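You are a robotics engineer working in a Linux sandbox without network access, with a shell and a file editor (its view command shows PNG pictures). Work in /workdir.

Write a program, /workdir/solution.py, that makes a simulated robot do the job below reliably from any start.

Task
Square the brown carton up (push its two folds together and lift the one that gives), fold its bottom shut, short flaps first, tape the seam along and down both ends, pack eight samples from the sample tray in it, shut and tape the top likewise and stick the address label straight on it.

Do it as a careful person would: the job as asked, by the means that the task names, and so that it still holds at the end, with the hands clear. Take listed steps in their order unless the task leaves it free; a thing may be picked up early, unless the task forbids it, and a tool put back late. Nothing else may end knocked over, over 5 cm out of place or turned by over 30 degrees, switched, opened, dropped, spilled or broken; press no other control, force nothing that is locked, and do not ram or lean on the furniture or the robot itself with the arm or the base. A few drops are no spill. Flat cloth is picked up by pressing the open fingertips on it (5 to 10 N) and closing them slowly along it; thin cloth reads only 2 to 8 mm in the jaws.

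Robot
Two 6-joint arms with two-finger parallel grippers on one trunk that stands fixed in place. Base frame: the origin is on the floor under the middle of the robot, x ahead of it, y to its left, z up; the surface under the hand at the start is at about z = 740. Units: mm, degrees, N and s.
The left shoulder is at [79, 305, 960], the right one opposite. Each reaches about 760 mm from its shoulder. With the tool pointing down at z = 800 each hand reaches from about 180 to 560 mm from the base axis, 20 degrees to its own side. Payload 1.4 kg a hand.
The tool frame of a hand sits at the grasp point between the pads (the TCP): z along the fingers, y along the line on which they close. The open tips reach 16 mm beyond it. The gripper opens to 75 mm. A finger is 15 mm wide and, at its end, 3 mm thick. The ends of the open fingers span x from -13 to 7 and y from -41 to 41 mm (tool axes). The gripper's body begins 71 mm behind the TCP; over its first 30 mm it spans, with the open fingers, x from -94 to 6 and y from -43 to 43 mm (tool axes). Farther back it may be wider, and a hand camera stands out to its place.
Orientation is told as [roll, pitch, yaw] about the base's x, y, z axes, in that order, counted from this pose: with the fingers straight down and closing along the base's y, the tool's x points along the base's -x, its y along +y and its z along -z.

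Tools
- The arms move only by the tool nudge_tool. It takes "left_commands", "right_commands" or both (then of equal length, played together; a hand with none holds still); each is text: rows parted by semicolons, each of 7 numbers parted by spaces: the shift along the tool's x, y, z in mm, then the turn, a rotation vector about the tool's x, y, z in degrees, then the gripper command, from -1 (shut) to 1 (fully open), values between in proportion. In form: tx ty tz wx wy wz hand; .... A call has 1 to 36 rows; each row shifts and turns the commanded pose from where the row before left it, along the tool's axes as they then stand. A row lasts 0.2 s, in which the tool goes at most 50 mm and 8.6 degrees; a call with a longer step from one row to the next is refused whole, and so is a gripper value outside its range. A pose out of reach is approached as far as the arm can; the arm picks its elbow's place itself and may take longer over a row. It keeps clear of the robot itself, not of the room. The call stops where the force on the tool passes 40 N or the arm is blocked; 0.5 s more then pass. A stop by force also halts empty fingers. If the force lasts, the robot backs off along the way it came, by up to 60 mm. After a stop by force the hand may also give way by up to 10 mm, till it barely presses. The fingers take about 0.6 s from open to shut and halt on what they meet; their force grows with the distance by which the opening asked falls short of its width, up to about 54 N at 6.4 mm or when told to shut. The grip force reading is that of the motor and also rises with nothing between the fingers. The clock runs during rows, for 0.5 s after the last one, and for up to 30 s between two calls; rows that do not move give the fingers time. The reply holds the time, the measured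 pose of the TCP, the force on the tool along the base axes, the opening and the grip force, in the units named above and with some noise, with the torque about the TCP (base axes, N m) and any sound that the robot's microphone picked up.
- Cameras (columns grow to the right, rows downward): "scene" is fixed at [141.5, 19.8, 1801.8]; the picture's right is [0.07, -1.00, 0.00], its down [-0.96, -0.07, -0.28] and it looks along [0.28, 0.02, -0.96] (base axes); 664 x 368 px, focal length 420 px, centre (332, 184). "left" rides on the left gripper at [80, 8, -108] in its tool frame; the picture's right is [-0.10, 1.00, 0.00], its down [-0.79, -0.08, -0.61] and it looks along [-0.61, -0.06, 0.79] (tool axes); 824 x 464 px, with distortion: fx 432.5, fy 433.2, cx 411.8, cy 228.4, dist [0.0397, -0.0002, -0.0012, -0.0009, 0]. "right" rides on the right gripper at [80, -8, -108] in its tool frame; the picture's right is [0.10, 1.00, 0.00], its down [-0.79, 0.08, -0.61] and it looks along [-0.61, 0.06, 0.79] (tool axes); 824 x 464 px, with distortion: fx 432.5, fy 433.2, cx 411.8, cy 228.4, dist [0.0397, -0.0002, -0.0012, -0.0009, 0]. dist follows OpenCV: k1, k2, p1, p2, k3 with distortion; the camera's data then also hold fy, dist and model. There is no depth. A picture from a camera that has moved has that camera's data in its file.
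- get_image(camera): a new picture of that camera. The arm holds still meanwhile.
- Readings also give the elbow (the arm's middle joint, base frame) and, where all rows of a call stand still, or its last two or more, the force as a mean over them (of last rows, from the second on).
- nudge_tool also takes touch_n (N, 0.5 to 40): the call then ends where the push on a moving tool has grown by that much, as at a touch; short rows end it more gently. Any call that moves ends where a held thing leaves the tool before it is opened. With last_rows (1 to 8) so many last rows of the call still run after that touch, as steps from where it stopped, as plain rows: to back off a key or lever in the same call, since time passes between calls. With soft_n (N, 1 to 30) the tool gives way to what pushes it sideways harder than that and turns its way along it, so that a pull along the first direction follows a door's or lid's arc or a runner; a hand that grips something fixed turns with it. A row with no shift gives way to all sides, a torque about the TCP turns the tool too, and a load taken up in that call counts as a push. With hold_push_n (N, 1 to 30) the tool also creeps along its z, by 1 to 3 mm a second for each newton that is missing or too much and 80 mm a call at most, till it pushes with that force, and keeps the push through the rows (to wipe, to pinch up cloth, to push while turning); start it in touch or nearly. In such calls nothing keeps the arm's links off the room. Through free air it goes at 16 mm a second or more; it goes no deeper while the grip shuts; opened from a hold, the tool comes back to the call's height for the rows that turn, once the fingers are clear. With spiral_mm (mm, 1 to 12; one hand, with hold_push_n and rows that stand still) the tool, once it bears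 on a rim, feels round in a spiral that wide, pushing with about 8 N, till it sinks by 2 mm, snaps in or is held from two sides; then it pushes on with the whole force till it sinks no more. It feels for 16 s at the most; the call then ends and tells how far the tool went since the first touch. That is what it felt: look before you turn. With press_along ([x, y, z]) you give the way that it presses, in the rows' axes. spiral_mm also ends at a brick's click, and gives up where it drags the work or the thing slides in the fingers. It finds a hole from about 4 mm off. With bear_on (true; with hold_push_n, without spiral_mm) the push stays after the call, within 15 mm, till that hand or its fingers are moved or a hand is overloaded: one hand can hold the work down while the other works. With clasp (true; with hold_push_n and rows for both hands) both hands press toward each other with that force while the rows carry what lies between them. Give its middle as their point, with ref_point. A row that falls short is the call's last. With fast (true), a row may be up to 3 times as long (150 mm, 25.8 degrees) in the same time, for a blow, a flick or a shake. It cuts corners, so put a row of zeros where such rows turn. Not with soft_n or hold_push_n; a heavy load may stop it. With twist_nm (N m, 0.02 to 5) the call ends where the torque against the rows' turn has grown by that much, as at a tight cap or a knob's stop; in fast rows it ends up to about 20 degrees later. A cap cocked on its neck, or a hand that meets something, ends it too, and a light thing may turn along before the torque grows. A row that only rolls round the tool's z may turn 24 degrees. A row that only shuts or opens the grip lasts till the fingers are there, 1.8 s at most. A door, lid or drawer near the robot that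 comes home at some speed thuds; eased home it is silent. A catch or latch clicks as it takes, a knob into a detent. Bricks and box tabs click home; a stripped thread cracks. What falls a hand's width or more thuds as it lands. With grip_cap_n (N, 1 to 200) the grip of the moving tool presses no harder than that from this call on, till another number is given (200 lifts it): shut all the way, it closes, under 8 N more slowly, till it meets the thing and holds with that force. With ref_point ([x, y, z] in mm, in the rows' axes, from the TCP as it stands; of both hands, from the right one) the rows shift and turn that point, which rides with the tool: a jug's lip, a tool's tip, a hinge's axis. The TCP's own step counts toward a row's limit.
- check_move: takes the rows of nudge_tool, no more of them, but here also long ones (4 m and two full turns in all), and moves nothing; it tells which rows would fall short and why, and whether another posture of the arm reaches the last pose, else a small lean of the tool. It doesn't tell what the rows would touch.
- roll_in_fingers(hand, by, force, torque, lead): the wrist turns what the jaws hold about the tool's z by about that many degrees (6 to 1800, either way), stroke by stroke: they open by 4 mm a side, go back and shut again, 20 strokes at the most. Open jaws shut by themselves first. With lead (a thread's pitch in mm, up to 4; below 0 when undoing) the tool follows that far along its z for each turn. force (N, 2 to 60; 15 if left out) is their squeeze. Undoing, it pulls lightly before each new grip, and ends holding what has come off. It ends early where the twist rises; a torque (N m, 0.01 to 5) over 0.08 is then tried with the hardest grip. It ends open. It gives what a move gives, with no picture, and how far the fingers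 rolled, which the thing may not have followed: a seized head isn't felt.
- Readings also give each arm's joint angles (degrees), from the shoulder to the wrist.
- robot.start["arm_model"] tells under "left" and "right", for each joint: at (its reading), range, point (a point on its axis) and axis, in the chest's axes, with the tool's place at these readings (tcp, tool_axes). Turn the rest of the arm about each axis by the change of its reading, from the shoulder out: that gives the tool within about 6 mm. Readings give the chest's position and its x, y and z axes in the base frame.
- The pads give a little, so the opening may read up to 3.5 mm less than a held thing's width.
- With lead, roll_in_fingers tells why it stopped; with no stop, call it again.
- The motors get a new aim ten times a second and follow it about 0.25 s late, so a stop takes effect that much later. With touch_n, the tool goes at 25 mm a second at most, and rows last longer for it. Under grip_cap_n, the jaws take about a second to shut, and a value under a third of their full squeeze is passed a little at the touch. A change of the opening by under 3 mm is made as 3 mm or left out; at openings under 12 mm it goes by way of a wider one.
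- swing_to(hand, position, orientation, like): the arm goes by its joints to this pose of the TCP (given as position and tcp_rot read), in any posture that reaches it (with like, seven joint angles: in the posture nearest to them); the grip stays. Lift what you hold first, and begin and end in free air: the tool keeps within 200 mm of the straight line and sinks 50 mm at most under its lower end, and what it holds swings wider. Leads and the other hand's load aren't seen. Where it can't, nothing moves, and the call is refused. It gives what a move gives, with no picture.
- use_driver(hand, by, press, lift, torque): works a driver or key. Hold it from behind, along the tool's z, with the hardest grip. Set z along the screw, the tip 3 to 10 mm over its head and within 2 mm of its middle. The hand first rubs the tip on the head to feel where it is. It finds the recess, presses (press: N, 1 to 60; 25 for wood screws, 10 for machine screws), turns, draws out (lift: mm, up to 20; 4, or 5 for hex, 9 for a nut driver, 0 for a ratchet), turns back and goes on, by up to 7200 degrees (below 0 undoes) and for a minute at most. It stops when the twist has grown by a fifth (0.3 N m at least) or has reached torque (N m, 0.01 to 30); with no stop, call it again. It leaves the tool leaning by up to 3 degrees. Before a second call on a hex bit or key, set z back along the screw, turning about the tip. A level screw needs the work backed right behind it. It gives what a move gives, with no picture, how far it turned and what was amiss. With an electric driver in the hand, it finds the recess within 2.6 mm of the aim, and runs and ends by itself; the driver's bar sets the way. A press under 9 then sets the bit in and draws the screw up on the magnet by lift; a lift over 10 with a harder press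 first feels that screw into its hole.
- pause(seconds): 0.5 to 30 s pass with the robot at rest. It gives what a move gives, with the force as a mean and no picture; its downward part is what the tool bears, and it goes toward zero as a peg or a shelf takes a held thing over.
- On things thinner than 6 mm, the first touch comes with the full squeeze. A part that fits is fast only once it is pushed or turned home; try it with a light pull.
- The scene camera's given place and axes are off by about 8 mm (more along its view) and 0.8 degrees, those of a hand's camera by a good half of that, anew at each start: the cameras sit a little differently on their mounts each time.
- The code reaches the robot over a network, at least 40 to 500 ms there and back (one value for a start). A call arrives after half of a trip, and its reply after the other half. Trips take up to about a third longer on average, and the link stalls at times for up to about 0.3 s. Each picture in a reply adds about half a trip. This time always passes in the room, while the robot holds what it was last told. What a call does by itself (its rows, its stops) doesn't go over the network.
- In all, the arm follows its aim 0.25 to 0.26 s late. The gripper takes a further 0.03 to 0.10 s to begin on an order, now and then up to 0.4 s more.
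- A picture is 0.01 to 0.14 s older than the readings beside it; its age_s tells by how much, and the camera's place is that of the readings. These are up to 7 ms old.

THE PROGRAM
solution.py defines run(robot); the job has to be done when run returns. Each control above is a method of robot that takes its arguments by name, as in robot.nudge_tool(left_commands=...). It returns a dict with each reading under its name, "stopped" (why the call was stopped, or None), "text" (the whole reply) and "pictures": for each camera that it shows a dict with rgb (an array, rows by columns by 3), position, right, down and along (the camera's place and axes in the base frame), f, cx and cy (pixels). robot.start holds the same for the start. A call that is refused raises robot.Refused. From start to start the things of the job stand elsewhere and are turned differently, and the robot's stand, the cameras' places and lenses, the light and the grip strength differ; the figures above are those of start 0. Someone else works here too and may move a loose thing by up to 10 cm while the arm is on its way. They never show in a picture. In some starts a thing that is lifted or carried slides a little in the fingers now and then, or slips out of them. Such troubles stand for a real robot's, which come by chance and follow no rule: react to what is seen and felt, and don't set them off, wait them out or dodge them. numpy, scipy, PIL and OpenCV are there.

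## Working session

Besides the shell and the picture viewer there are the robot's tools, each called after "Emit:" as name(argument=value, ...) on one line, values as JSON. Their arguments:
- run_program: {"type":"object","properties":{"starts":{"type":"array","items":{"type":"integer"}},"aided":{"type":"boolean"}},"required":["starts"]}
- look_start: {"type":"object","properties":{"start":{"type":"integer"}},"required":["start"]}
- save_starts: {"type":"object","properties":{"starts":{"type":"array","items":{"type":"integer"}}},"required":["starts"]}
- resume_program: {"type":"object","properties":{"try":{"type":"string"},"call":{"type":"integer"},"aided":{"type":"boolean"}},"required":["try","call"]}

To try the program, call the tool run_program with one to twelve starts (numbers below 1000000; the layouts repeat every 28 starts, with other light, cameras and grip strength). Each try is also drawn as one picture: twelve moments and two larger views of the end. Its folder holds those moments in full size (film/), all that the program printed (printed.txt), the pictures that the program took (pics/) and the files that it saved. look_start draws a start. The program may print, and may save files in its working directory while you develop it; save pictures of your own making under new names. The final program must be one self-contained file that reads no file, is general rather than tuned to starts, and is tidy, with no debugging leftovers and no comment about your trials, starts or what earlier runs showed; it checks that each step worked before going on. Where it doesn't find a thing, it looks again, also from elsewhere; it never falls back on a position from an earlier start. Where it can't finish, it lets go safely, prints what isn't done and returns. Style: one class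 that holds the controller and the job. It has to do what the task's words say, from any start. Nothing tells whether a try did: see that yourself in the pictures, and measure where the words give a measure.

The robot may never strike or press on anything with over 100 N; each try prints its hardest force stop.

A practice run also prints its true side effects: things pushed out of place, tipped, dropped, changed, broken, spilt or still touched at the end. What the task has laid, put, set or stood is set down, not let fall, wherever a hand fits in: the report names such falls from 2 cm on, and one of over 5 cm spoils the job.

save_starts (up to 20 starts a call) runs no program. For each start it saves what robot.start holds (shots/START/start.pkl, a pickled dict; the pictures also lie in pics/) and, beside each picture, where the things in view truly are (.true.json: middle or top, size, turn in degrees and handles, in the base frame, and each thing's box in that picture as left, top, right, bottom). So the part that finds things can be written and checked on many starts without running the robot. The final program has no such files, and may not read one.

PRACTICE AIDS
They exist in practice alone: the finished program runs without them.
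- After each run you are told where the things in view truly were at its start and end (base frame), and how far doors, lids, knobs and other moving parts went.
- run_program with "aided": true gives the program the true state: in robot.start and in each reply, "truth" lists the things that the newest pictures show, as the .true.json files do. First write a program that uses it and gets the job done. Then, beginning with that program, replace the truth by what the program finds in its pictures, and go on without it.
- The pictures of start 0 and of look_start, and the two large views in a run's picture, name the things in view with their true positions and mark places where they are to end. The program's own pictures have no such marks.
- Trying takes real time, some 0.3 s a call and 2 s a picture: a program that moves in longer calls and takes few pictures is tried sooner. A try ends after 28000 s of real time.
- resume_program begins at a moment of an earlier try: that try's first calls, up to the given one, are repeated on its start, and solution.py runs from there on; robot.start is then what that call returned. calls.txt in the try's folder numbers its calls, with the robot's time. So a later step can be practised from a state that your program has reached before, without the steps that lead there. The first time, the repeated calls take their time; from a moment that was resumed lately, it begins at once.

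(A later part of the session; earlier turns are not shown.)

```bash
cd /workdir && cat src/a_math.py src/b_shapes.py src/c_vision.py
```

```text
"""Squares, tapes, packs and labels a carton with two arms. Units: mm, degrees, N and s."""
from contextlib import contextmanager, suppress
from functools import partial
from itertools import combinations, product
from types import SimpleNamespace as Record

import cv2
import numpy as np
from scipy.optimize import least_squares

HANDS = ('left', 'right')
CAMERAS = (*HANDS, 'scene')
SIDE = {'left': 1, 'right': -1}
BASE = {hand: np.array([60, 300 * SIDE[hand], 960.0]) for hand in HANDS}
X, Y, Z = np.eye(3)
NONE = np.zeros(3)

# The arms: joint ranges, link lengths and weights (N), stiffness of the motors (N m/rad),
# and the give (degrees per N m) and play (degrees) of the gears, which the readings leave out.
LOW = np.array([-148, -88, 42, -86, 3, -116.0])
HIGH = np.array([173, 118, 162, 85.5, 177, 116.0])
UPPER, FORE, CRANK = 264.0, np.hypot(245, 60), np.degrees(np.arctan2(60, 245))
WEIGHTS = np.array([0, 11.8, 8.8, 4.4, 3.4, 6.9])
STIFFNESS = np.array([300, 300, 300, 14, 12.5, 12])
GIVE = np.array([0, 0.045, 0.045, 0.42, 0.5, 0])
PLAY = np.array([0, 0, 0, 0.15, 0.16, 0])
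DOWN = np.diag([-1.0, 1.0, -1.0])
WRIST = np.array([-44, 0, -166.3])
TIP = np.array([0, 0, 16.0])


def vec(*parts):
    return np.array(parts, float)


def norm(v):
    return np.linalg.norm(v, axis=-1)


def unit(v):
    return v / (norm(v)[..., None] + 1e-12)


def sin(a):
    return np.sin(np.radians(a))


def cos(a):
    return np.cos(np.radians(a))


def bearing(v):
    return np.degrees(np.arctan2(v[1], v[0]))


def wrap(a, period=360):
    return (a + period / 2) % period - period / 2


def rx(a):
    return np.array([[1, 0, 0], [0, cos(a), -sin(a)], [0, sin(a), cos(a)]])


def ry(a):
    return np.array([[cos(a), 0, sin(a)], [0, 1, 0], [-sin(a), 0, cos(a)]])


def rz(a):
    return np.array([[cos(a), -sin(a), 0], [sin(a), cos(a), 0], [0, 0, 1]])


def rotation(turn):
    return cv2.Rodrigues(np.radians(np.asarray(turn, float)))[0]


def turn_of(R):
    return np.degrees(cv2.Rodrigues(R)[0].ravel())


def chain(hand, q):
    """The TCP, the tool's axes, and a point on and the direction of each joint's axis."""
    side = SIDE[hand]
    swing = rz(-side * q[0])
    shoulder = BASE[hand] + 20 * swing[:, 0]
    elbow = shoulder + swing @ ry(q[1]) @ vec(0, 0, UPPER)
    cuff = elbow + swing @ ry(q[1] + q[2] - 90) @ vec(245, 0, 60)
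    bent = swing @ ry(q[1] + q[2] + q[3] - 180)
    wrist = cuff - 74 * bent[:, 2]
    R = bent @ rx(side * (q[4] - 90)) @ rz(side * q[5]) @ DOWN
    points = np.array([BASE[hand], shoulder, elbow, cuff, wrist, wrist])
    axes = np.array([-side * Z, *[swing[:, 1]] * 3, side * bent[:, 0], -side * R[:, 2]])
    return wrist - R @ WRIST, R, points, axes


def solve(hand, p, R):
    """The joint angles for a pose of the TCP, whatever their ranges."""
    side = SIDE[hand]
    wrist = p + R @ WRIST - BASE[hand]
    M = rz(-bearing(wrist)) @ R @ DOWN
    pitch = bearing((M[2, 2], M[0, 2]))
    out, up = norm(wrist[:2]) - 20 + 74 * sin(pitch), wrist[2] + 74 * cos(pitch)
    bend = np.degrees(np.arccos(np.clip((out ** 2 + up ** 2 - UPPER ** 2 - FORE ** 2) / (2 * UPPER * FORE), -1, 1)))
    lean = bearing((up, out)) - bearing((UPPER + FORE * cos(bend), FORE * sin(bend)))
    return vec(-side * bearing(wrist), lean, bend + CRANK, pitch + 180 - lean - bend - CRANK,
               90 - side * np.degrees(np.arcsin(np.clip(M[1, 2], -1, 1))), side * bearing((M[1, 1], M[1, 0])))


def sag(hand, q):
    """How far the arm's weight turns each joint beyond its reading."""
    _, R, points, axes = chain(hand, q)
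    middles = np.vstack([(points[:3] + points[1:4]) / 2, points[4] + 40 * SIDE[hand] * axes[4], points[4],
                         points[4] + 70 * R[:, 2]])
    torque = np.array([axes[j] @ np.cross(WEIGHTS[j:] @ (middles[j:] - points[j]), -Z) for j in range(6)]) / 1000
    return GIVE * torque + PLAY * np.tanh(torque / 0.05)


def place(hand, q, errors):
    """Where the tool truly is at the readings q, for an arm with these errors (see ERROR_SIZES)."""
    p, R, points, _ = chain(hand, q + sag(hand, q) + errors[:6])
    tilt = rotation([*errors[9:11], 0])
    return points[0] + errors[6:9] + tilt @ (p - points[0]), tilt @ R


def pose(point, R, grip=None, at=TIP, force=NONE):
    """A goal: the tool's point `at` lies at `point` and pushes there with `force`; `grip` is the opening."""
    return Record(p=point - R @ at, R=R, grip=grip, at=at, force=force)


def shifted(goal, shift=NONE, back=0, grip=None):
    """The same goal without its force, moved by `shift` and drawn back along the fingers."""
    return pose(goal.p + shift + goal.R @ (goal.at - back * Z), goal.R, goal.grip if grip is None else grip, goal.at)


def between(a, b, t):
    start, end = a.p + a.R @ b.at, b.p + b.R @ b.at
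    return pose(start + t * (end - start), a.R @ rotation(t * turn_of(a.R.T @ b.R)), b.grip, b.at,
                a.force + t * (b.force - a.force))


def shares(count):
    """Even steps up to 1, at least `count` of them."""
    return np.linspace(0, 1, int(count) + 2)[1:]


def row(hand, a, b):
    """The shift and turn along the tool's axes from one set of joint angles to another."""
    (p, R, _, _), (next_p, next_R, _, _) = chain(hand, a), chain(hand, b)
    return np.r_[R.T @ (next_p - p), turn_of(R.T @ next_R)]


def inward(hand, lean):
    """A hand that points down and toward the other one, with its camera on the outside."""
    return rx(-SIDE[hand] * lean) @ rz(-90 * SIDE[hand]) @ DOWN


def outward(hand, point):
    """The heading of a point as seen from an arm's base."""
    return bearing(point - BASE[hand])


def expect(fine, trouble):
    if not fine:
        raise RuntimeError(trouble)


def altered(record, **changes):
    return Record(**{**vars(record), **changes})


def block(*spans):
    return np.array(list(product(*spans)), float)


def drum(x, y, radius, heights):
    return np.array([[x + radius * cos(a), y + radius * sin(a), z] for a in range(0, 360, 15) for z in heights])


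def hand_bodies(opening):
    """Two fingers, the gripper's body, its motor and the camera, as convex bodies in the tool's frame."""
    finger = np.vstack([block((-6, 6), (0, 3), (16,)), block((-44, 7), (0, 16), (-42,)),
                        block((-92, 7), (0, 21), (-58, -71))]) + opening / 2 * Y
    return [finger, finger * vec(1, -1, 1), block((-94, 6), (-43, 43), (-71, -101)),
            block((-73, -15), (-29, 29), (-101, -195)), block((72, 104), (-24, 24), (-103, -135))]


def crowding(goal):
    """How far the hand's camera would come too near to the robot's trunk."""
    camera = goal.p + hand_bodies(0)[-1] @ goal.R.T
    return max(0, np.minimum(180 - camera[:, 0], 876 - camera[:, 2]).max())


TABLE, SAMPLE_TOP, LABEL_HEIGHT, GUN_HEIGHT = 740.0, 791.0, 820.0, 774.0
# The carton: half its inner length and width, half its height between the long flaps' creases, a flap, the board.
LONG, WIDE, TALL, FLAP, BOARD = 110.0, 75.0, 56.5, 75.0, 3.5
# The tape gun as it lies, from its middle, with x toward its roller.
HANDLE, ROLLER, GUN_GRIP = vec(-55, -17, 0), vec(140, -50, 0), ry(-15) @ DOWN
# Where the fingers pinch a long flap: its side, the place along it and above its crease, and their slope.
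RIGHT_FLAP, LEFT_FLAP = Record(side=-1, along=-82, up=36, slope=60), Record(side=1, along=-87, up=40, slope=72)
MID_FLAP, BENT_FLAP = Record(side=-1, along=0, up=42, slope=15), Record(side=-1, along=-84, up=40, slope=55)
# How the hands clasp the carton to tip it: the point on its left side, the tool's point that bears there (the heels
# of the fingers or their tips), the hand's lean, opening and push, and the x at which the carton is set down.
HEELS = vec(-92, 0, -58)
ONTO_TOP = Record(point=vec(-39, LONG + BOARD, 50), at=HEELS, lean=38, grip=12, force=16, x=410)
ONTO_END = Record(point=vec(-64, WIDE + BOARD, 26), at=HEELS, lean=38, grip=12, force=16, x=465)
ONTO_BOTTOM = Record(point=vec(-36, WIDE + BOARD, 0), at=vec(-5, 0, 16), lean=47, grip=50, force=7.5, x=419)
# Where samples go, three on each short flap and two between them: the side of the seam, the fingers' tilt as they
# grip, enter and end, and the rank by distance of the sample that suits this tilt.
END_SLOTS = [Record(side=side, tilt=40, enter=36, end=42, rank=-1) for side in (-1, 1)]
END_SLOTS.append(Record(side=0, tilt=19, enter=11, end=22, rank=2))
MID_SLOTS = [Record(side=side, tilt=0, enter=0, end=0, rank=0) for side in (-1, 1)]


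def laid(bodies, x, y, z, heading):
    return [vec(x, y, z) + body @ rz(heading).T for body in bodies]


def cap_shape(x, y, heading=0):
    return laid([drum(0, 0, 22.6, (-9.5, 0))], x, y, SAMPLE_TOP, heading)


def label_shape(x, y, heading, z=LABEL_HEIGHT):
    return laid([block((-57, 57), (-38, 38), (0,))], x, y, z, heading)


def gun_shape(x, y, heading):
    """The gun's red parts: its handle and the hub of its roll."""
    return laid([block((-151, -26), (-27.5, -6.5), (-15, 15)), drum(36, 9, 37.3, (25,))], x, y, GUN_HEIGHT, heading)


def boards(corner, upper, lower):
    """The carton about its middle, x along its length. Its flaps' angles go: right, far end, left, near end."""
    corners = block((-1, 1), (-1, 1))[[0, 2, 3, 1]] @ [LONG * X, WIDE * rz(corner) @ X]
    parts = []
    for k, ends in enumerate(np.stack([corners, np.roll(corners, -1, 0)], 1)):
        along = unit(ends[1] - ends[0])
        out = np.cross(along, Z)
        middle, half = ends.mean(0) + BOARD / 2 * out, norm(ends[1] - ends[0]) / 2
        parts.append(middle + block((-half, half), (-BOARD / 2, BOARD / 2), (-TALL, TALL)) @ [along, out, Z])
        for up, angle in ((Z, upper[k]), (-Z, lower[k])):
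            axes = [along, cos(angle) * out + sin(angle) * up, cos(angle) * up - sin(angle) * out]
            parts.append(middle + (TALL - k % 2 * BOARD) * up
                         + block((2 - half, half - 2), (-BOARD / 2, BOARD / 2), (0, FLAP)) @ axes)
    return parts


def carton_shape(carton):
    """The carton as it rests on the table: on its lower 'flaps', on a long 'side' or on an 'end'."""
    attitude = {'flaps': np.eye(3), 'side': rx(90), 'end': ry(90) @ rz(90 - carton.corner)}[carton.on]
    parts = np.array(boards(carton.corner, carton.upper, carton.lower)) @ attitude.T
    return laid(parts, *carton.middle[:2], TABLE - parts[..., 2].min(), carton.heading)


def on_flap(carton, hold, grip, down=0):
    M = rz(carton.heading)
    flap = M @ rx(hold.side * carton.upper[1 + hold.side])
    crease = carton.middle + M @ (vec(hold.along, 0, TALL - down) + hold.side * WIDE * rz(carton.corner) @ X)
    return pose(crease + flap @ vec(0, hold.side * BOARD / 2, hold.up), flap @ ry(-hold.slope) @ DOWN, grip)


def flat_carton(x, y, heading):
    return Record(middle=vec(x, y, TABLE), heading=heading, corner=2, on='side', upper=np.zeros(4), lower=np.zeros(4))


def flat_shape(x, y, heading):
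    return carton_shape(flat_carton(x, y, heading))


# Usual size of an arm's errors: joint zeros, shift and tilt of its base, shift and turn of its camera, zoom (%).
ERROR_SIZES = vec(1.2, 0.8, 0.8, 2.5, 2.5, 2.5, 10, 10, 5, 0.6, 0.6, 4, 4, 10, 0.4, 0.4, 0.4, 0.3)


def project(view, points):
    seen = (points - view.centre) @ view.axes @ view.lens.T
    return seen[..., :2] / np.maximum(seen[..., 2:], 5)


def matches(views):
    """Spots that two views share, as rows of: the two views' numbers, the pixel in one, the pixel in the other."""
    sift, found, rows = cv2.SIFT_create(600, contrastThreshold=0.015), {}, []
    for number, view in enumerate(views):
        spots, looks = sift.detectAndCompute(cv2.cvtColor(view.rgb, cv2.COLOR_RGB2GRAY), np.uint8(view.free))
        if len(spots) > 1:
            found[number] = np.array([point.pt for point in spots]) - 0.25, np.sqrt(looks / looks.sum(1, keepdims=True))
    for a, b in combinations(found, 2):
        unlike = 1 - found[a][1] @ found[b][1].T
        best, two = unlike.argmin(1), np.partition(unlike, 1, axis=1)
        sure = (unlike.argmin(0)[best] == np.arange(len(best))) & (two[:, 0] < 0.6 * two[:, 1])
        rows += [(a, b, *found[a][0][i], *found[b][0][best[i]]) for i in np.flatnonzero(sure)]
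    return np.array(rows)


def misses(views, rows):
    """By how many pixels the two lines of sight of each match pass each other."""
    a, b = rows[:, :2].T.astype(int)
    centres = np.array([view.centre for view in views])
    casts = np.array([view.axes @ np.linalg.inv(view.lens) for view in views])
    one, other = (unit(np.einsum('nij,nj->ni', casts[k], np.insert(pixels, 2, 1, axis=1)))
                  for k, pixels in ((a, rows[:, 2:4]), (b, rows[:, 4:])))
    first, second = np.cross(centres[a] - centres[b], one), np.cross(centres[a] - centres[b], other)
    return views[0].lens[0, 0] * (first * other).sum(1) / np.hypot(norm(first), norm(second))


def camera_axes(shot):
    return np.column_stack([shot['right'], shot['down'], shot['along']])


def cover(view, bodies, shrink=1):
    """The pixels that convex bodies cover, in a picture `shrink` times smaller."""
    mask = np.zeros(view.rgb[::shrink, ::shrink].shape[:2], np.uint8)
    for body in bodies:
        corners = np.clip(project(view, body), -5000, 5000) * 8 / shrink
        cv2.fillConvexPoly(mask, cv2.convexHull(np.int32(corners.round())), 1, shift=3)
    return mask


def colours(view):
    return cv2.split(cv2.GaussianBlur(view.rgb * np.float32(view.balance), (0, 0), 0.8))


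def shade(view, colour):
    """A picture that is above zero where the view has this colour."""
    if colour not in view.shades:
        r, g, b = colours(view)
        red = np.minimum(0.75 * r - 2 * g + b, r - 1.3 * b) - 3
        shades = {'red': red, 'card': np.minimum(r - 1.55 * b - 3, -red), 'white': np.minimum(g - 150, b - 0.75 * r),
                  'tray': np.minimum(1.1 * b - r, 140 - g)}
        view.shades = {name: np.int8(np.ceil(picture).clip(-127, 127)) for name, picture in shades.items()}
    return view.shades[colour]


def pick(picture, pixels):
    """A picture's values at an array of pixels, zero outside it."""
    pixels = np.float32(pixels)
    return cv2.remap(np.float32(picture), pixels.reshape(len(pixels), -1, 2), None,
                     cv2.INTER_LINEAR).reshape(pixels.shape[:-1])


def share(views, colour, points):
    """For each point, the share of the views of it that show this colour there."""
    seen, hits = 1e-6, 0
    for view in views:
        pixels = project(view, points)
        weight = pick(view.free, pixels) * unit(points - view.centre)[..., 2] ** 2
        seen, hits = seen + weight, hits + weight * (pick(shade(view, colour), pixels) > 0)
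    return hits / seen


CELL = 4
PLAN = np.stack(np.meshgrid(np.arange(100, 780, CELL), np.arange(-720, 720, CELL), 0.0, indexing='ij'), -1)[:, :, 0]


def search(views, colour, shape, headings, count):
    """The places and headings at which a shape best matches a plan of its colour."""
    plan = np.float32(share(views, colour, PLAN + Z * np.mean([body[:, 2].max() for body in shape(0, 0, 0)])))
    scores = []
    for heading in headings:
        inside = np.zeros((131, 131), np.uint8)
        for body in shape(0, 0, heading):
            cv2.fillConvexPoly(inside, cv2.convexHull(np.int32(np.round(body[:, 1::-1] / CELL + 65))), 1)
        around = cv2.dilate(inside, np.ones((9, 9), np.uint8)) - inside
        scores.append(cv2.filter2D(plan, -1, inside / inside.sum() - around / around.sum(),
                                   borderType=cv2.BORDER_CONSTANT))
    scores = np.array(scores)
    for _ in range(count):
        k, i, j = np.unravel_index(scores.argmax(), scores.shape)
        if scores[k, i, j] > 0.2:
            yield np.r_[PLAN[i, j, :2], headings[k]]
        scores[:, norm(PLAN - PLAN[i, j]) < 40] = -1


def outline(view, bodies, colour, reach):
    """Points along the outline of some bodies, each with the nearest end of their colour across it."""
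    corners = np.vstack(bodies)
    pixels, edges, first = project(view, corners), [], 0
    if np.min((corners - view.centre) @ view.axes[:, 2]) < 20:
        return None
    for body in bodies:
        hull = first + cv2.convexHull(np.float32(pixels[first:first + len(body)]), returnPoints=False)[:, 0]
        for a, b in zip(hull, np.roll(hull, 1)):
            count = min(int(norm(pixels[a] - pixels[b]) / 10) + 1, 30)
            edges += [(a, b, (k + 0.5) / count) for k in range(count)]
        first += len(body)
    a, b, t = map(np.array, zip(*edges))
    spots = project(view, corners[a] + t[:, None] * (corners[b] - corners[a]))
    out = unit(pixels[b] - pixels[a]) @ [[0, 1], [-1, 0]]
    shown = (pick(view.free, spots) == 1) & (pick(cover(view, bodies), spots + 3 * out) == 0)
    steps = np.arange(-reach, reach + 1)
    lines = spots[:, None] + steps[:, None] * out[:, None]
    values = pick(shade(view, colour), lines)
    ends = (values[:, :-1] > 0) & (values[:, 1:] <= 0) & (pick(view.free, lines)[:, 1:] == 1)
    kept = np.flatnonzero(shown & ends.any(1))
    k = np.where(ends, abs(steps[:-1] + 0.5), np.inf).argmin(1)[kept]
    found = lines[kept, k] + (values[kept, k] / (values[kept, k] - values[kept, k + 1]))[:, None] * out[kept]
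    return Record(view=view, a=a[kept], b=b[kept], t=t[kept, None], out=out[kept], found=found, shown=shown.sum())


def outlines(views, bodies, colour, reach):
    return [rim for rim in (outline(view, bodies, colour, reach) for view in views) if rim and rim.shown]


def gaps(rims, bodies):
    """By how many pixels the bodies' outlines lie beyond the ones found."""
    corners = np.vstack(bodies)
    return np.concatenate([[]] + [
        ((project(rim.view, corners[rim.a] + rim.t * (corners[rim.b] - corners[rim.a])) - rim.found) * rim.out).sum(1)
        for rim in rims])


def improve(fault, x, scale):
    """One step of a robust fit; x counts in usual sizes from a first guess."""
    miss = fault(x)
    slopes = np.array([fault(x + 0.01 * change) - miss for change in np.eye(len(x))]) / 0.01
    weighted = slopes * 0.2 / (scale + miss ** 2 / scale) ** 2
    return x - np.linalg.solve(weighted @ slopes.T + np.eye(len(x)), weighted @ miss + x)


def fit(views, colour, shape, guess, spread, reach=30):
    """The numbers at which a shape best fits its colour's outline, and the share of the outline that agrees."""
    x = np.zeros(len(guess))
    for width in np.geomspace(reach, 4, 7).astype(int):
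        rims = outlines(views, shape(*guess + x * spread), colour, width)
        x = improve(lambda y: gaps(rims, shape(*guess + y * spread)), x, width / 2)
    agreed = np.sum(abs(gaps(rims, shape(*guess + x * spread))) < 3)
    return guess + x * spread, agreed / max(sum(rim.shown for rim in rims), 15)


def fit_carton(views, carton, offset, turn):
    def posed(x, y, heading, corner, *upper):
        return altered(carton, middle=vec(x, y, 0), heading=heading, corner=corner, upper=vec(*upper))
    guess = np.r_[(carton.middle + offset)[:2], carton.heading + turn, carton.corner, carton.upper]
    spread = vec(40, 40, 15, 10 * (carton.corner > 2 and carton.lower[0] == 0), *[12 * (carton.on == 'flaps')] * 4)
    numbers, agreed = fit(views, 'card', lambda *numbers: carton_shape(posed(*numbers)), guess, spread, 40)
    return altered(posed(*numbers), middle=np.mean(carton_shape(posed(*numbers))[::3], axis=(0, 1))), agreed


THINGS = {'carton': ('card', flat_shape, range(-150, -29, 5)), 'gun': ('red', gun_shape, range(-60, 61, 6)),
          'label': ('white', label_shape, range(-30, 31, 10)), 'sample': ('red', cap_shape, [0])}


def spot(views, name, tries=4, least=0.4):
    """Where things of one kind lie, as x, y and heading, the best fit first."""
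    colour, shape, headings = THINGS[name]
    fits = [fit(views, colour, shape, guess, vec(10, 10, 5), 16)
            for guess in search(views, colour, shape, headings, tries)]
    found = []
    for numbers, agreed in sorted(fits, key=lambda result: -result[1]):
        if agreed > least and all(norm(numbers[:2] - other[:2]) > 35 for other in found):
            found.append(numbers)
    return found


def likeness(views, middles, attitude):
    """How well the views agree with a sample in this attitude at each of these places."""
    side, ends = drum(0, 0, 22, range(-20, 23, 6)), drum(0, 0, 16, (-23, 23))
    skin, normals, score = np.vstack([side, ends]), np.vstack([side * (1, 1, 0), 2 * ends * Z]), 0
    for view in views:
        pixels = project(view, middles[:, None] + skin @ attitude.T)
        facing = np.maximum(unit(view.centre - middles) @ attitude @ normals.T, 0) * pick(view.free, pixels)
        red, white, tray = (pick(shade(view, colour) > 0, pixels) for colour in ('red', 'white', 'tray'))
        score += (facing * np.where(skin[:, 2] > 13, 4 * red - 2, white / 2 - tray - red)).sum(1)
    return score


def spot_fallen(views, reds):
    """The sample, not on its foot, that best explains some red points which belong to nothing else."""
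    if len(reds) < 4:
        return None
    x, y, _ = max(reds, key=lambda point: np.sum(norm(reds - point) < 20))
    middles = vec(x, y, 0) + block(range(-39, 40, 3), range(-39, 40, 3), (SAMPLE_TOP - 23,))
    attitudes = [rz(heading) @ ry(90) for heading in range(0, 360, 10)] + [ry(180)]
    scores = np.array([likeness(views, middles, attitude) for attitude in attitudes])
    return Record(middle=middles[scores.max(0).argmax()], attitude=attitudes[scores.max(1).argmax()])


def tray_under(views, point):
    """Points along the rim of the tray that lies under a point."""
    plan = share(views, 'tray', PLAN + (TABLE + 8) * Z) + share(views, 'red', PLAN + SAMPLE_TOP * Z)
    patches = cv2.findContours(cv2.morphologyEx(np.uint8(plan > 0.5), cv2.MORPH_OPEN, np.ones((3, 3))),
                               cv2.RETR_EXTERNAL, cv2.CHAIN_APPROX_SIMPLE)[0]
    patch = max(map(cv2.convexHull, patches),
                key=lambda hull: cv2.pointPolygonTest(hull, (point[1::-1] - PLAN[0, 0, 1::-1]) / CELL, True))
    corners = cv2.boxPoints(cv2.minAreaRect(patch))[:, ::-1] * CELL + PLAN[0, 0, :2]
    return np.linspace(corners, np.roll(corners, 1, 0), 40).reshape(-1, 2)


def tape_depth(views, point, normal, across):
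    """How much less green a point of the carton shows than the card on either side, in the clearest view of it."""
    patch, depths = block(range(-8, 9, 2), range(-4, 5, 2)) @ [across, np.cross(normal, across)], []
    for view in views:
        pixels = project(view, point + np.outer((-44, 44, -8, 8), across)[:, None] + patch)
        if view.camera in HANDS and unit(view.centre - point) @ normal > 0.2 and pick(view.free, pixels).all():
            r, g, _ = colours(view)
            green = pick(g / (r + 1), pixels)
            depths.append(1 - green[2:].sum() / green[:2].sum())
    return max(depths, default=np.nan)
```

```bash
cd /workdir && cat src/d_ctl.py src/e_see.py
```

```text
HOME = vec(0, 5, 95, 70, 90, 0)
SURVEY = np.array([
    (5, 25, 60, 70, 120, -100), (25, 40, 70, 65, 95, -95), (30, -5, 145, 40, 145, -90), (45, 0, 140, -5, 130, -95),
    (15, 0, 135, -55, 30, -85), (15, 25, 130, -45, 140, 85), (-25, 10, 105, 10, 35, -35), (10, 30, 85, 30, 35, -65),
    (30, 0, 120, 50, 40, -5), (-25, 0, 140, 10, 35, 45), (10, 35, 100, 10, 25, 105), (10, 45, 80, 55, 20, 95),
    (-25, 0, 110, 80, 40, 110), (40, 5, 105, 75, 95, 70), (25, 30, 80, 65, 125, 75), (25, 30, 70, 40, 105, 40)], float)


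class Packer:
    """The controller and the job. A step that cannot be done raises RuntimeError."""

    def __init__(self, robot):
        self.robot = robot
        self.reply = robot.start
        self.heard = ''
        self.errors = {camera: np.zeros(len(ERROR_SIZES)) for camera in CAMERAS}
        self.sent = {hand: solve(hand, *self.reading(hand)) for hand in HANDS}
        self.goal = {hand: self.posture(hand, self.sent[hand], 75) for hand in HANDS}
        self.grip = dict.fromkeys(HANDS, 75)
        self.load = dict.fromkeys(HANDS)
        self.balance = {camera: np.ones(3) for camera in CAMERAS}
        self.carton = self.seen = self.things = self.fallen = self.trays = self.gun_place = None
        self.tries, self.delivered, self.flaws = 0, False, []
        self.mounts = {'scene': (robot.start['pictures']['scene']['position'],
                                 camera_axes(robot.start['pictures']['scene']))}
        for hand in HANDS:
            (p, R), shot = self.reading(hand), robot.start['pictures'][hand]
            self.mounts[hand] = R.T @ (shot['position'] - p), R.T @ camera_axes(shot)

    # Moving the arms

    def reading(self, hand):
        roll, pitch, yaw = self.reply[hand + '_tcp_rot']
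        return vec(*self.reply[hand + '_position']), rz(yaw) @ ry(pitch) @ rx(roll) @ DOWN

    def where(self, hand, at=TIP):
        """The true place of a point of the tool, and the tool's axes."""
        q = solve(hand, *self.reading(hand))
        p, R = place(hand, q + GIVE * STIFFNESS * np.radians(q - self.sent[hand]), self.errors[hand])
        return p + R @ at, R

    def lag(self, hand):
        """How far the tool is from its goal. A goal with a force is met only where something bears that force."""
        goal = self.goal[hand]
        return self.where(hand, goal.at)[0] - goal.p - goal.R @ goal.at

    def opening(self, hand):
        return self.reply[hand + '_grip_width']

    def posture(self, hand, q, grip=None):
        p, R = place(hand, q, self.errors[hand])
        return pose(p + R @ TIP, R, grip)

    def joints(self, hand, goal):
        """The readings that put the tool at a goal. Beyond a joint's range, its place counts for more than its turn."""
        errors, base = self.errors[hand], BASE[hand]
        tilt = rotation([*errors[9:11], 0])
        q = solve(hand, base + tilt.T @ (goal.p - base - errors[6:9]), tilt.T @ goal.R) - errors[:6]
        q -= sag(hand, q)
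        if np.all((LOW < q) & (q < HIGH)):
            return q

        def fault(angles):
            p, R = place(hand, angles, errors)
            return np.r_[3 * (p - goal.p + (R - goal.R) @ goal.at), turn_of(R @ goal.R.T)]
        return least_squares(fault, np.clip(q, LOW + 1, HIGH - 1), bounds=(LOW, HIGH), ftol=1e-3, max_nfev=15).x

    def command(self, hand, goal):
        """The angles to ask of the soft joints, so that they reach a goal under its force and the hand's load."""
        q = self.joints(hand, goal)
        p, R, points, axes = chain(hand, q)
        moments = np.cross(p + R @ goal.at - points, goal.force)
        if self.load[hand]:
            moments += np.cross(p + R @ self.load[hand].middle - points, self.load[hand].weight * Z)
        return np.clip(q + (axes * moments).sum(1) / 1000 * (np.degrees(1 / STIFFNESS) + GIVE), LOW - 1, HIGH + 1)

    def note(self, reply):
        self.reply = reply
        self.heard += ' '.join(line for line in reply['text'].splitlines() if line.startswith('heard'))

    def wait(self, seconds):
        self.note(self.robot.pause(seconds=seconds))

    def anchor(self, hand, q):
        """Go to a posture by an absolute move, so that the pose from which the rows count is known."""
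        p, R, _, _ = chain(hand, q)
        M = R @ DOWN
        angles = [bearing((M[2, 2], M[2, 1])), -np.degrees(np.arcsin(M[2, 0])), bearing(M[:, 0])]
        self.note(self.robot.swing_to(hand=hand, position=p.tolist(), orientation=vec(*angles).tolist(),
                                      like=np.insert(q, 2, 0).tolist()))
        self.sent[hand], self.goal[hand] = q, self.posture(hand, q)

    def play(self, paths, **options):
        """Play a list of goals for each hand, a row or more for each goal."""
        rows = {hand: [] for hand in paths}
        for k in range(max(map(len, paths.values()))):
            ends, count = {}, 0
            for hand, path in paths.items():
                goal = self.goal[hand] = path[min(k, len(path) - 1)]
                self.grip[hand] = self.grip[hand] if goal.grip is None else goal.grip
                ends[hand] = self.command(hand, goal)
                step = row(hand, self.sent[hand], ends[hand])
                count = max(count, norm(step[:3]) / 42, norm(step[3:]) / 7.5)
            for hand, end in ends.items():
                angles = np.linspace(self.sent[hand], end, int(count) + 2)
                rows[hand] += [' '.join(f'{v:.4f}' for v in (*row(hand, a, b), self.grip[hand] / 37.5 - 1))
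                               for a, b in zip(angles, angles[1:])]
                self.sent[hand] = end
        for k in range(0, max(map(len, rows.values())), 36):
            self.note(self.robot.nudge_tool(**{hand + '_commands': ';'.join(rows[hand][k:k + 36]) for hand in rows},
                                            **options))
            trouble = self.reply['stopped'] or ' '.join(key for key in self.reply if 'out of reach' in key)
            if trouble:
                for hand in paths:
                    self.sent[hand] = solve(hand, *self.reading(hand))
                    self.goal[hand] = self.posture(hand, self.sent[hand])
                raise RuntimeError(trouble)

    def move(self, step=20, turn=6, cap=None, **goals):
        """Go straight through each hand's goal or list of goals, by at most `step` mm and `turn` degrees a row."""
        lists = {hand: [self.goal[hand]] + (way if isinstance(way, list) else [way]) for hand, way in goals.items()}
        paths = {hand: [] for hand in goals}
        for k in range(1, min(map(len, lists.values()))):
            legs = {hand: way[k - 1:k + 1] for hand, way in lists.items()}
            count = max(max(norm(b.p - a.p + (b.R - a.R) @ b.at) / step, norm(turn_of(a.R.T @ b.R)) / turn,
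                            norm(b.force - a.force) / 3) for a, b in legs.values())
            for hand, (a, b) in legs.items():
                paths[hand] += [between(a, b, t) for t in shares(count)]
        self.play(paths, **({'grip_cap_n': cap} if cap else {}))

    def jaws(self, hand, opening, cap=None):
        """Set the jaws where the hand stands; tells how far open they stay."""
        self.move(cap=cap, **{hand: [altered(self.goal[hand], grip=opening)] * 4})
        return self.opening(hand)

    def both(self, goal, stations, **options):
        """Move both hands through goal(hand, *station) for each station."""
        self.move(**{hand: [goal(hand, *station) for station in stations] for hand in HANDS}, **options)

    def lack(self, hand, goal, heights=LABEL_HEIGHT + 15):
        """How far the hand and its load would have to rise to be clear of all that is on the table."""
        points = np.vstack(hand_bodies(self.grip[hand]) + ([self.load[hand].points] if self.load[hand] else []))
        points = goal.p + points @ goal.R.T
        if self.carton:
            axes = rz(self.carton.heading)
            corners, local = np.vstack(carton_shape(self.carton)) @ axes, points @ axes
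            away = norm((local - np.clip(local, corners.min(0), corners.max(0)))[:, :2])
            heights = np.maximum(heights, corners[:, 2].max() + 18 - 8 * np.maximum(away - 22, 0))
        return max(0, np.max(heights - points[:, 2]))

    def travel(self, **goals):
        """Swing the hands to goals in free air, over whatever is in the way."""
        ends = {hand: (self.joints(hand, self.goal[hand]), self.joints(hand, goal)) for hand, goal in goals.items()}
        count = int(max(abs(b - a).max() for a, b in ends.values()) / 5) + 3
        paths = {}
        for hand, goal in goals.items():
            way = [self.posture(hand, q) for q in np.linspace(*ends[hand], count)]
            lack = np.array([self.lack(hand, station) for station in way])
            lack = np.max([lack, np.r_[lack[1:], 0], np.r_[0, lack[:-1]]], axis=0)
            lift = np.minimum(np.maximum.accumulate(lack), np.maximum.accumulate(lack[::-1])[::-1])
            paths[hand] = [shifted(station, rise * Z, grip=goal.grip if k else None)
                           for k, (station, rise) in enumerate(zip(way, lift))] + [way[-1]]
        self.move(step=40, turn=7, **paths)

    def park(self, *hands):
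        self.travel(**{hand: self.posture(hand, HOME) for hand in hands})

    def lift_off(self, hand):
        self.move(step=10, **{hand: [shifted(self.goal[hand]), shifted(self.goal[hand], 30 * Z)]})

    def let_go(self, hand, opening, back):
        self.jaws(hand, opening)
        self.move(step=12, **{hand: shifted(self.goal[hand], back=back)})

    def take(self, hand, load):
        """Grip a thing from above, if it still lies where it was seen, and lift it."""
        self.travel(**{hand: shifted(load.home, 70 * Z)})
        if load.name in THINGS:
            seen, agreed = fit([self.look(hand)], *THINGS[load.name][:2], load.place, vec(10, 10, 5))
            expect(agreed > 0.4 and norm(seen - load.place) < 7, f'the {load.name} is not where it was')
        self.move(step=12, **{hand: load.home})
        expect(abs(self.jaws(hand, 0, load.squeeze) - load.width) < 5, f'the fingers missed the {load.name}')
        self.load[hand] = load
        self.move(step=15, **{hand: shifted(load.home, load.lift * Z, grip=0)})
        self.check_hold(hand)

    def holds(self, hand):
        return self.load[hand] and self.opening(hand) > self.load[hand].width - 5

    def check_hold(self, hand):
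        expect(self.holds(hand), f'the {self.load[hand].name} slipped out of the fingers')

    def put_back(self, hand):
        home = self.load[hand].home
        self.travel(**{hand: shifted(home, self.load[hand].lift * Z, grip=0)})
        self.move(**{hand: shifted(home, 25 * Z, grip=0)})
        self.move(step=5, **{hand: shifted(home, 2 * Z, grip=0)})
        self.load[hand] = None
        self.move(**{hand: shifted(home, 2 * Z, grip=0)})
        self.let_go(hand, home.grip - 8, 45)

    def back_off(self):
        """Stop pushing, lift both hands off the work, and put back what they carry."""
        self.load = {hand: self.load[hand] if self.holds(hand) else None for hand in HANDS}
        grips = {hand: 0 if self.load[hand] else min(self.opening(hand) + 8, 75) for hand in HANDS}
        self.move(**{hand: [shifted(self.goal[hand], grip=grips[hand])] * 4 for hand in HANDS})
        for hand in HANDS:
            self.park(hand)
            self.anchor(hand, HOME)
        for hand in HANDS:
            if self.load[hand] and self.load[hand].home:
                self.put_back(hand)

    # Seeing

    def look(self, camera):
        shot = self.robot.get_image(camera=camera)['pictures'][camera]
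        lens = np.array([[shot['f'], 0, shot['cx'] - 0.5], [0, shot.get('fy', shot['f']), shot['cy'] - 0.5], [0, 0, 1]])
        rgb = np.ascontiguousarray(shot['rgb'], np.uint8)
        rgb, inside = (cv2.undistort(picture, lens, vec(*shot.get('dist', [0] * 5)))
                       for picture in (rgb, np.full(rgb.shape[:2], 255, np.uint8)))
        view = Record(camera=camera, rgb=rgb, given_lens=lens, balance=self.balance[camera], shades={})
        if camera in HANDS:
            shift, turn = self.mounts[camera]
            R = camera_axes(shot) @ turn.T
            view.q = solve(camera, shot['position'] - R @ shift, R)
        self.seat(view)
        parts = [part for hand in HANDS for part in self.arm_shape(hand)[:3 if hand == camera else None]]
        hidden = cover(view, [part for part in parts if np.mean((part - view.centre) @ view.axes[:, 2]) > 30])
        view.free = cv2.dilate(hidden | (inside < 255), np.ones((11, 11), np.uint8)) == 0
        return view

    def arm_shape(self, hand):
        p, R = self.where(hand, NONE)
        joints = chain(hand, solve(hand, p, R))[2]
        return ([p + body @ R.T for body in hand_bodies(self.opening(hand))]
                + [np.vstack([end + block(*[(-30, 30)] * 3) for end in joints[k:k + 2]]) for k in (1, 2, 3)])

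    def seat(self, view):
        """Set the true place of a view's camera from the errors found."""
        errors, (shift, turn) = self.errors[view.camera], self.mounts[view.camera]
        p, R = place(view.camera, view.q, errors) if view.camera in HANDS else (errors[6:9], rotation(errors[:3]))
        view.centre = p + (R if view.camera in HANDS else np.eye(3)) @ (shift + turn @ errors[11:14])
        view.axes = R @ turn @ rotation(errors[14:17])
        view.lens = view.given_lens * vec(1 + errors[17] / 100, 1 + errors[17] / 100, 1)

    def vantage(self, hand, target, distance, slope, around=0):
        """A goal from which the hand's camera looks down at a target, which shows above the open fingers."""
        slope = max(slope, np.degrees(np.arccos(min(1, (norm((target - BASE[hand])[:2]) - 110) / distance))))
        R = rz(outward(hand, target) - SIDE[hand] * around) @ ry(slope - 66) @ DOWN
        return pose(target, R, 0 if self.load[hand] else 75, self.mounts[hand][0] + distance * ry(-24) @ Z)

    def survey(self):
        """Look over the table from many postures, to find the robot's own errors and the things of the job."""
        views = []
        for hand in HANDS:
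            self.anchor(hand, HOME)
        for last, q in zip([HOME, *SURVEY], [*SURVEY, HOME]):
            self.play({hand: [self.posture(hand, last + t * (q - last)) for t in shares(abs(q - last).max() / 6)]
                       for hand in HANDS})
            views += [self.look(hand) for hand in HANDS]
        views.append(self.look('scene'))
        self.calibrate(views, [], (30, 15, 8, 4, 2, 1, 0.6, 0.6))
        self.balance_colours(views)
        for looks in (((75, -25), (70, 30)), ((60, 0), (80, 50)), ((55, -40), (65, 15))):
            found = self.find_things(views)
            targets = {'left': np.mean(found['sample'] or [vec(450, 350, 0)], axis=0),
                       'right': np.mean(found['label'] + found['gun'] or [vec(450, -350, 0)], axis=0)}
            for slope, around in looks:
                self.travel(**{hand: self.vantage(hand, vec(*targets[hand][:2], SAMPLE_TOP), 300, slope, around)
                               for hand in HANDS})
                views += [self.look(hand) for hand in HANDS]
            for scales in ((4, 2, 1), (2, 1, 0.6)):
                found = self.find_things(views)
                self.calibrate(views, [(name, numbers) for name in found for numbers in found[name]], scales)
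            found = self.find_things(views)
            if all(found.values()) and len(found['sample']) >= 8:
                break
        else:
            raise RuntimeError('I do not find the carton, the tape gun, the label and eight samples')
        self.things = found
        self.gun_place = gun = found['gun'][0]
        self.carton = self.seen = flat_carton(*found['carton'][0])
        self.trays = {'left': tray_under(views, np.mean(found['sample'], axis=0)),
                      'right': np.vstack([tray_under(views, gun), gun[:2] + block(range(-150, 151, 10), (-72, 72))])}

    def find_things(self, views):
        """The flat carton, the gun, the label on its feeder and the samples that are not packed yet."""
        found = {'carton': [] if self.carton else spot(views, 'carton')[:1]}
        for name in ('gun', 'label'):
            found[name] = [place for place in spot(views, name) if self.by_tray('right', place)][:1]
        caps = spot(views, 'sample', 14, 0.65 if self.trays else 0.4)
        found['sample'] = [cap for cap in caps if self.by_tray('left', cap) and not self.packed(cap)
                           and all(norm(cap[:2] - gun[:2]) > 170 for gun in found['gun'])][:8]
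        return found

    def by_tray(self, hand, place):
        return not self.trays or norm(self.trays[hand] - place[:2]).min() < 160

    def packed(self, cap):
        return self.carton and np.all(abs((cap - self.carton.middle) @ rz(self.carton.heading))[:2] < (LONG, WIDE))

    def look_around(self):
        """Find the carton and the loose things anew, from other places at each try."""
        def over_tray(hand, t):
            rim = self.trays[hand] - BASE[hand][:2]
            far = np.interp(t, (0, 1), (norm(rim).min(), norm(rim).max()))
            return self.vantage(hand, vec(*BASE[hand][:2] + far * unit(rim.mean(0)), SAMPLE_TOP), 320,
                                np.interp(far, (270, 590), (85, 54)), 20 * sin(120 * self.tries))
        self.find_carton()
        views = []
        for t in (0.05, 0.25, 0.45, 0.65):
            self.travel(**{hand: over_tray(hand, t) for hand in HANDS})
            views += [self.look(hand) for hand in HANDS]
        self.things = self.find_things(views)
        level = PLAN + (SAMPLE_TOP - 15) * Z
        self.fallen = spot_fallen(views, [
            point for point in level[share(views, 'red', level) > 0.3] if self.by_tray('left', point)
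            and not self.packed(point) and all(norm((point - cap)[:2]) > 40 for cap in self.things['sample'])])

    def thing(self, name, rank=0):
        """Where a thing lies; of several, the one of this rank by distance from the left arm."""
        found = sorted(self.things[name], key=lambda place: norm((place - BASE['left'])[:2]))
        expect(found, f'I find no {name}')
        return found[min(rank, len(found) - 1)]

    def calibrate(self, views, things, scales):
        """Find the errors of the arms and cameras at which the views agree with each other and with known shapes."""
        rows, count = matches(views), len(CAMERAS) * len(ERROR_SIZES)

        def shapes(x):
            return [THINGS[name][1](*numbers + 10 * change)
                    for (name, numbers), change in zip(things, x[count:].reshape(-1, 3))]

        def fault(x):
            self.errors = dict(zip(CAMERAS, x[:count].reshape(len(CAMERAS), -1) * ERROR_SIZES))
            for view in views:
                self.seat(view)
            return np.concatenate([misses(views, near)] + [gaps(*pair) / 2 for pair in zip(rims, shapes(x))])
        x = np.r_[np.ravel([self.errors[camera] / ERROR_SIZES for camera in CAMERAS]), np.zeros(3 * len(things))]
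        for scale in scales:
            near = rows[abs(misses(views, rows)) < 4 * scale]
            rims = [outlines(views, bodies, THINGS[name][0], int(2 + 4 * scale))
                    for (name, _), bodies in zip(things, shapes(x))]
            x = improve(fault, x, scale)
            fault(x)
        self.goal = {hand: self.posture(hand, self.sent[hand]) for hand in HANDS}

    def balance_colours(self, views):
        """Scale each camera's colours so that the carton, the brownest wide thing before the robot, looks alike."""
        points = block(range(260, 580, 10), range(-200, 200, 10), (TABLE,))
        for camera, balance in self.balance.items():
            tints = np.vstack([
                np.column_stack([pick(plane, project(view, points)) for plane in cv2.split(view.rgb)])
                [pick(view.free, project(view, points)) == 1] for view in views if view.camera == camera])
            tints = tints[(tints[:, 0] > 90) & (tints[:, 0] < 1.55 * tints[:, 1])]
            tints /= tints[:, :1]
            brown = np.median(tints[tints[:, 2] < np.percentile(tints[:, 2], 30)], axis=0)
            balance[:] = vec(1, 0.78, 0.51) / brown

    def view_carton(self, slope=42, around=10):
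        middle = np.vstack(carton_shape(self.carton)).mean(0)
        self.travel(**{hand: self.vantage(hand, middle + 30 * SIDE[hand] * Y, 380, slope, around) for hand in HANDS})
        return [self.look(camera) for camera in CAMERAS]

    def find_carton(self, **changes):
        """See whether the carton is as expected or still as last seen, and where; if neither, look from elsewhere."""
        hoped = self.carton = altered(self.carton, **changes)
        guesses = [hoped, altered(self.seen, middle=hoped.middle), altered(hoped, upper=self.seen.upper)]
        offsets = [NONE] + [rz(a) @ X * far for far in (45, 95) for a in range(0, 360, 45)]
        views = self.view_carton(48, 35) if self.tries else []
        for slope, around in ((42, 10), (48, 25), (36, -10)):
            views, best = views + self.view_carton(slope, around), 0.55
            for turn, offset in product((0, 35, -35), offsets):
                for guess in guesses:
                    carton, agreed = fit_carton(views, guess, offset, turn)
                    if agreed > best + 0.04:
                        found, best = carton, agreed
                if best > 0.75 - abs(turn) / 350:
                    break
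            if best > 0.55:
                self.carton = self.seen = found
                return views
        raise RuntimeError('the carton does not show as it should')
```

```bash
cd /workdir && cat src/i_pack.py src/y_run.py; cat dev/check.py
```

```text
    # Packing

    def face_left_arm(self, side, turn):
        """Set the carton's length in line with the left arm, or turned from that, by the flap on this side."""
        middle = self.spot_near(375, -15)
        self.bring(altered(MID_FLAP, side=side), middle, outward('left', middle) + turn, 15)

    def at_sample(self, foot, attitude, tilt, grip):
        """A goal for the foot of a sample that is held by its top, with the fingers tilted forward."""
        R = ry(-tilt) @ DOWN
        return pose(foot, attitude @ R, grip, TIP + vec(-3, 0, -30) @ R)

    def strain(self, goal):
        """How far a goal of the left hand lies beyond its joints' ranges or its tray, or too near to anything."""
        q, beyond = solve('left', goal.p, goal.R), goal.p[1] - self.trays['left'][:, 1].max()
        return (max(0, *(LOW + 3 - q), *(q - HIGH + 3)) + crowding(goal) + self.lack('left', goal, TABLE + 14)
                + max(0, *(beyond + np.vstack(hand_bodies(goal.grip)) @ goal.R[1])))

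    def ways_up(self):
        """Ways to grip the fallen sample and set it down: best on its foot, else with its cap toward the arm."""
        rim, fallen = self.trays['left'], self.fallen
        for tilt in np.outer((-1, 1), (40, 50, 58, 66, 74, 90, 110, 130, 140)).flat:
            start = min((pose(fallen.middle, fallen.attitude @ rz(spin) @ ry(tilt) @ DOWN, 68, 8 * Z)
                         for spin in range(0, 360, 10)), key=self.strain)
            effort = self.strain(start)
            for spot, heading, rest in product(0.6 * rim.mean(0) + 0.4 * rim[:4], range(-120, 151, 15),
                                               (-90, -20, 0, 20, 90)):
                middle = vec(*spot, SAMPLE_TOP - 48 + 23 * (cos(rest) + abs(sin(rest))))
                end = pose(middle, rz(heading) @ ry(rest + tilt) @ DOWN, 68, 8 * Z)
                cap = rz(heading - outward('left', middle)) @ ry(rest) @ Z
                yield effort + self.strain(end) + abs(rest) / 9 + 4 * cap[0], start, end

    def stand_up(self):
        _, start, end = min(self.ways_up(), key=lambda way: way[0])
        self.take('left', Record(name='fallen sample', home=start, width=43, squeeze=25, lift=95, weight=0.6,
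                                 middle=TIP, points=start.at + block(*[(-25, 25)] * 3)))
        self.load['left'].home = end
        self.put_back('left')
        self.look_around()

    def take_sample(self, slot):
        """Take a standing sample by its top, with the hand turned to keep clear of the trunk and the other samples."""
        def cramp(goal):
            tips = goal.p + block((0,), (-34, 34), (8,)) @ goal.R.T
            return crowding(goal) + sum(max(0, 36 - norm((tips - other)[:, :2]).min()) for other in others)
        for _ in range(4):
            if self.fallen and not self.things['sample']:
                self.stand_up()
        sample = self.thing('sample', slot.rank)
        self.things['sample'] = [other for other in self.things['sample'] if other is not sample]
        others = self.things['sample'] + ([self.fallen.middle] if self.fallen else [])
        home = min((self.at_sample(vec(*sample[:2], SAMPLE_TOP - 46), rz(outward('left', sample) - turn), slot.tilt, 64)
                    for turn in sorted(range(-70, 71, 10), key=abs)), key=cramp)
        self.take('left', Record(name='sample', place=sample, home=home, width=43, squeeze=25, lift=95, weight=0.6,
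                                 middle=TIP, points=home.at + drum(0, 0, 23, (0, 46)) @ home.R))

    def pack(self, slot):
        """Stand a sample in a slot. The hand just fits in the carton, so its tilt sets the place along it."""
        def at(across, up, tilt=slot.enter, grip=0):
            M, along = rz(wrap(self.carton.heading, 180)), np.interp(tilt, (0, 11, 22, 36, 42), (-3, 21, 42, 64, 75))
            foot = self.carton.middle + M @ vec(along, slot.side * across, up - TALL + BOARD)
            return self.at_sample(foot, M @ rx(6 * slot.side) @ ry(slot.tilt - tilt), slot.tilt, grip)
        self.take_sample(slot)
        self.travel(left=at(22, 208))
        self.check_hold('left')
        self.move(step=10, left=[at(28, 68), at(34, 55), at(34, 9)])
        self.move(step=4, turn=2, left=[at(34, 9, slot.end), at(34, 3, slot.end)])
        self.check_hold('left')
        self.load['left'], self.delivered = None, True
        self.jaws('left', 53)
        self.move(step=10, left=[at(34, 28, slot.end, 53), at(24, 63, slot.tilt, 53), at(22, 178, slot.tilt, 53)])
        self.find_carton()

    def count_samples(self):
        above, views = self.vantage('left', self.carton.middle, 305, 88, -100), []
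        for aside in (-10, 35):
            self.travel(right=self.posture('right', HOME), left=shifted(above, aside * above.R[:, 1]))
            views.append(self.look('left'))
        caps = [cap for cap in spot(views, 'sample', 12, 0.3) if self.packed(cap)]
        self.insist(len(caps) >= 8, 'fewer than eight samples stand in the carton')

    # Labelling

    def at_label(self, point, heading, tilt, grip=0):
        return pose(point, rz(heading) @ ry(tilt) @ rz(30) @ np.column_stack([Y, Z, X]), grip)

    def take_label(self):
        label = self.thing('label')
        goal = self.at_label(vec(*label[:2], LABEL_HEIGHT) - 43 * rz(label[2]) @ X, label[2], 30, 30)
        self.travel(right=shifted(goal, vec(0, 40, 50)))
        self.move(step=8, right=[shifted(goal, vec(-22, 0, 40)), shifted(goal, -22 * X), goal])
        self.jaws('right', 0, 15)
        self.move(step=5, right=shifted(goal, 100 * Z, grip=0))
        self.load['right'] = Record(name='label', home=None, width=0, weight=0, middle=TIP,
                                    points=TIP + block((0, 100), (-40, 40), (-65,)) @ goal.R)

    def lay_label(self):
        """Lay the label on the right flap, its drooping far end first, and hold that down while the fingers leave."""
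        def at(along, up, grip=0):
            return self.at_label(self.on_carton(along, -34, BOARD + up), self.carton.heading, 27, grip)
        if not self.load['right']:
            self.take_label()
        self.travel(right=at(-26, 95))
        self.move(step=5, right=[at(-26, 52), at(-33, 35), at(-40, 20), at(-43, 8)])
        self.press(40, -25, 12)
        self.load['right'], self.delivered = None, True
        self.move(step=4, right=[at(-43, 11, 11)] * 3 + [at(-103, 17, 11)])
        self.move(right=shifted(at(-110, 50, 11), -120 * Y))
        self.lift_off('left')

    def press_label(self):
        for along in (0, -42):
            self.press(along, -34, 8)
            self.lift_off('left')
        x, y, z = self.on_carton(0, -34, 1)
        label, agreed = fit(self.view_carton(), 'white', partial(label_shape, z=z), vec(x, y, self.carton.heading),
                            vec(15, 15, 8), 40)
        expect(agreed > 0.4 and abs(label[2] - self.carton.heading) < 5, 'the label is not straight on the carton')

    # The job

    def steps(self):
        long_flaps = [self.fold_right_flap, self.fold_left_flap]
        one_end = [partial(self.pack, slot) for slot in END_SLOTS]
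        parts = {
            'finding the things': [self.survey],
            'squaring the carton': [self.square_up],
            'folding its bottom': [partial(self.tip_over, ONTO_TOP, on='flaps', heading=90),
                                   partial(self.fold_short_flaps, 150), *long_flaps],
            'taping its bottom': [partial(self.tape, 385)],
            'turning it over': [partial(self.tip_over, ONTO_END, on='end', heading=0),
                                partial(self.tip_over, ONTO_BOTTOM, on='flaps', heading=0, corner=90,
                                        upper=np.zeros(4), lower=np.full(4, 90.0))],
            'packing the samples': [partial(self.face_left_arm, -1, 0), *one_end,
                                    partial(self.face_left_arm, -1, 90), partial(self.face_left_arm, 1, 180), *one_end,
                                    *[partial(self.pack, slot) for slot in MID_SLOTS], self.count_samples],
            'folding its top': [lambda: self.bring(altered(MID_FLAP, side=1), self.spot_near(410, 0), 90, 12),
                                partial(self.fold_short_flaps, 145), *long_flaps],
            'taping its top': [partial(self.tape, 415)],
            'sticking the label on': [self.lay_label, self.press_label]}
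        return [(name, step) for name, steps in parts.items() for step in steps]

    def attempt(self, step):
        """Do a step. After a mishap, free the hands, look, and begin anew, unless the step's load is delivered."""
        self.delivered = False
        for self.tries in range(4):
            try:
                if self.tries:
                    self.back_off()
                if self.tries and self.carton:
                    self.look_around()
                return self.delivered or step()
            except (RuntimeError, self.robot.Refused) as trouble:
                print(f'Mishap: {trouble}')
        raise RuntimeError('a step failed time and again')

    def insist(self, fine, flaw):
        """Begin the step anew for a flaw; tell of one that stays, and go on."""
        expect(fine or self.tries > 1, flaw)
        if not fine:
            self.flaws.append(flaw)

    def work(self):
        steps = self.steps()
        try:
            while steps:
                self.attempt(steps[0][1])
                steps.pop(0)
            print('The carton is packed, taped and labelled', *self.flaws, sep=', but ')
        except Exception as trouble:
            print(f'Stopped, as {trouble}. Not done:', ', '.join(dict(steps)))
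        with suppress(Exception):
            self.back_off()


def run(robot):
    Packer(robot).work()
# check.py GLOB [first last]: one row per try: bottom tape (near, far), samples, top tape far, finished top with label
import sys,glob,json,cv2,numpy as np
rows=[]
runs=sorted(glob.glob('/workdir/runs/'+sys.argv[1]))
if len(sys.argv)>2: runs=runs[int(sys.argv[2]):int(sys.argv[3])]
for d in runs:
    F=[f for f in sorted(glob.glob(d+'/pics/*.png'),key=lambda f:int(f.split('/')[-1].split('_')[0])) if '/000_' not in f]
    J=[json.load(open(f[:-4]+'.json')) for f in F]; left=[i for i,f in enumerate(F) if f.endswith('left.png') and i>45]
    far=[i for i in left if F[i-1].endswith('scene.png') and J[i]['along'][0]<-0.1 and J[i]['along'][1]<-0.55]
    cnt=[i for i in left if J[i]['along'][2]<-0.88 and J[i]['down'][1]>0.5 and abs(J[i]['position'][1])<120]
    c=cnt[-1] if cnt else len(F); bot=[i for i in far if i<c]; top=[i for i in far if i>c]
    def im(i,box):
        if i is None: return np.zeros((230,300,3),np.uint8)
        a=cv2.imread(F[i])[::-1,::-1]; return cv2.resize(a[box[1]:box[3],box[0]:box[2]],(300,230),interpolation=cv2.INTER_AREA)
    A=(200,130,636,464); B=(110,30,676,464)
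    r=np.hstack([im(bot[-1]-2 if bot else None,A),im(bot[-1] if bot else None,B),im(c if cnt else None,(200,130,636,464)),im(top[-1] if top else None,B),im(len(F)-2,A)])
    cv2.putText(r,d.split('start')[-1],(4,20),0,0.7,(255,0,255),2); rows.append(r)
cv2.imwrite('/workdir/tmp/a.png',np.vstack(rows))
```

```bash
cd /workdir && python3 dev/check.py '092*' 0 5 && cp tmp/a.png tmp/b.png && python3 dev/check.py '092*' 5 10
```

```text
(no output)
```

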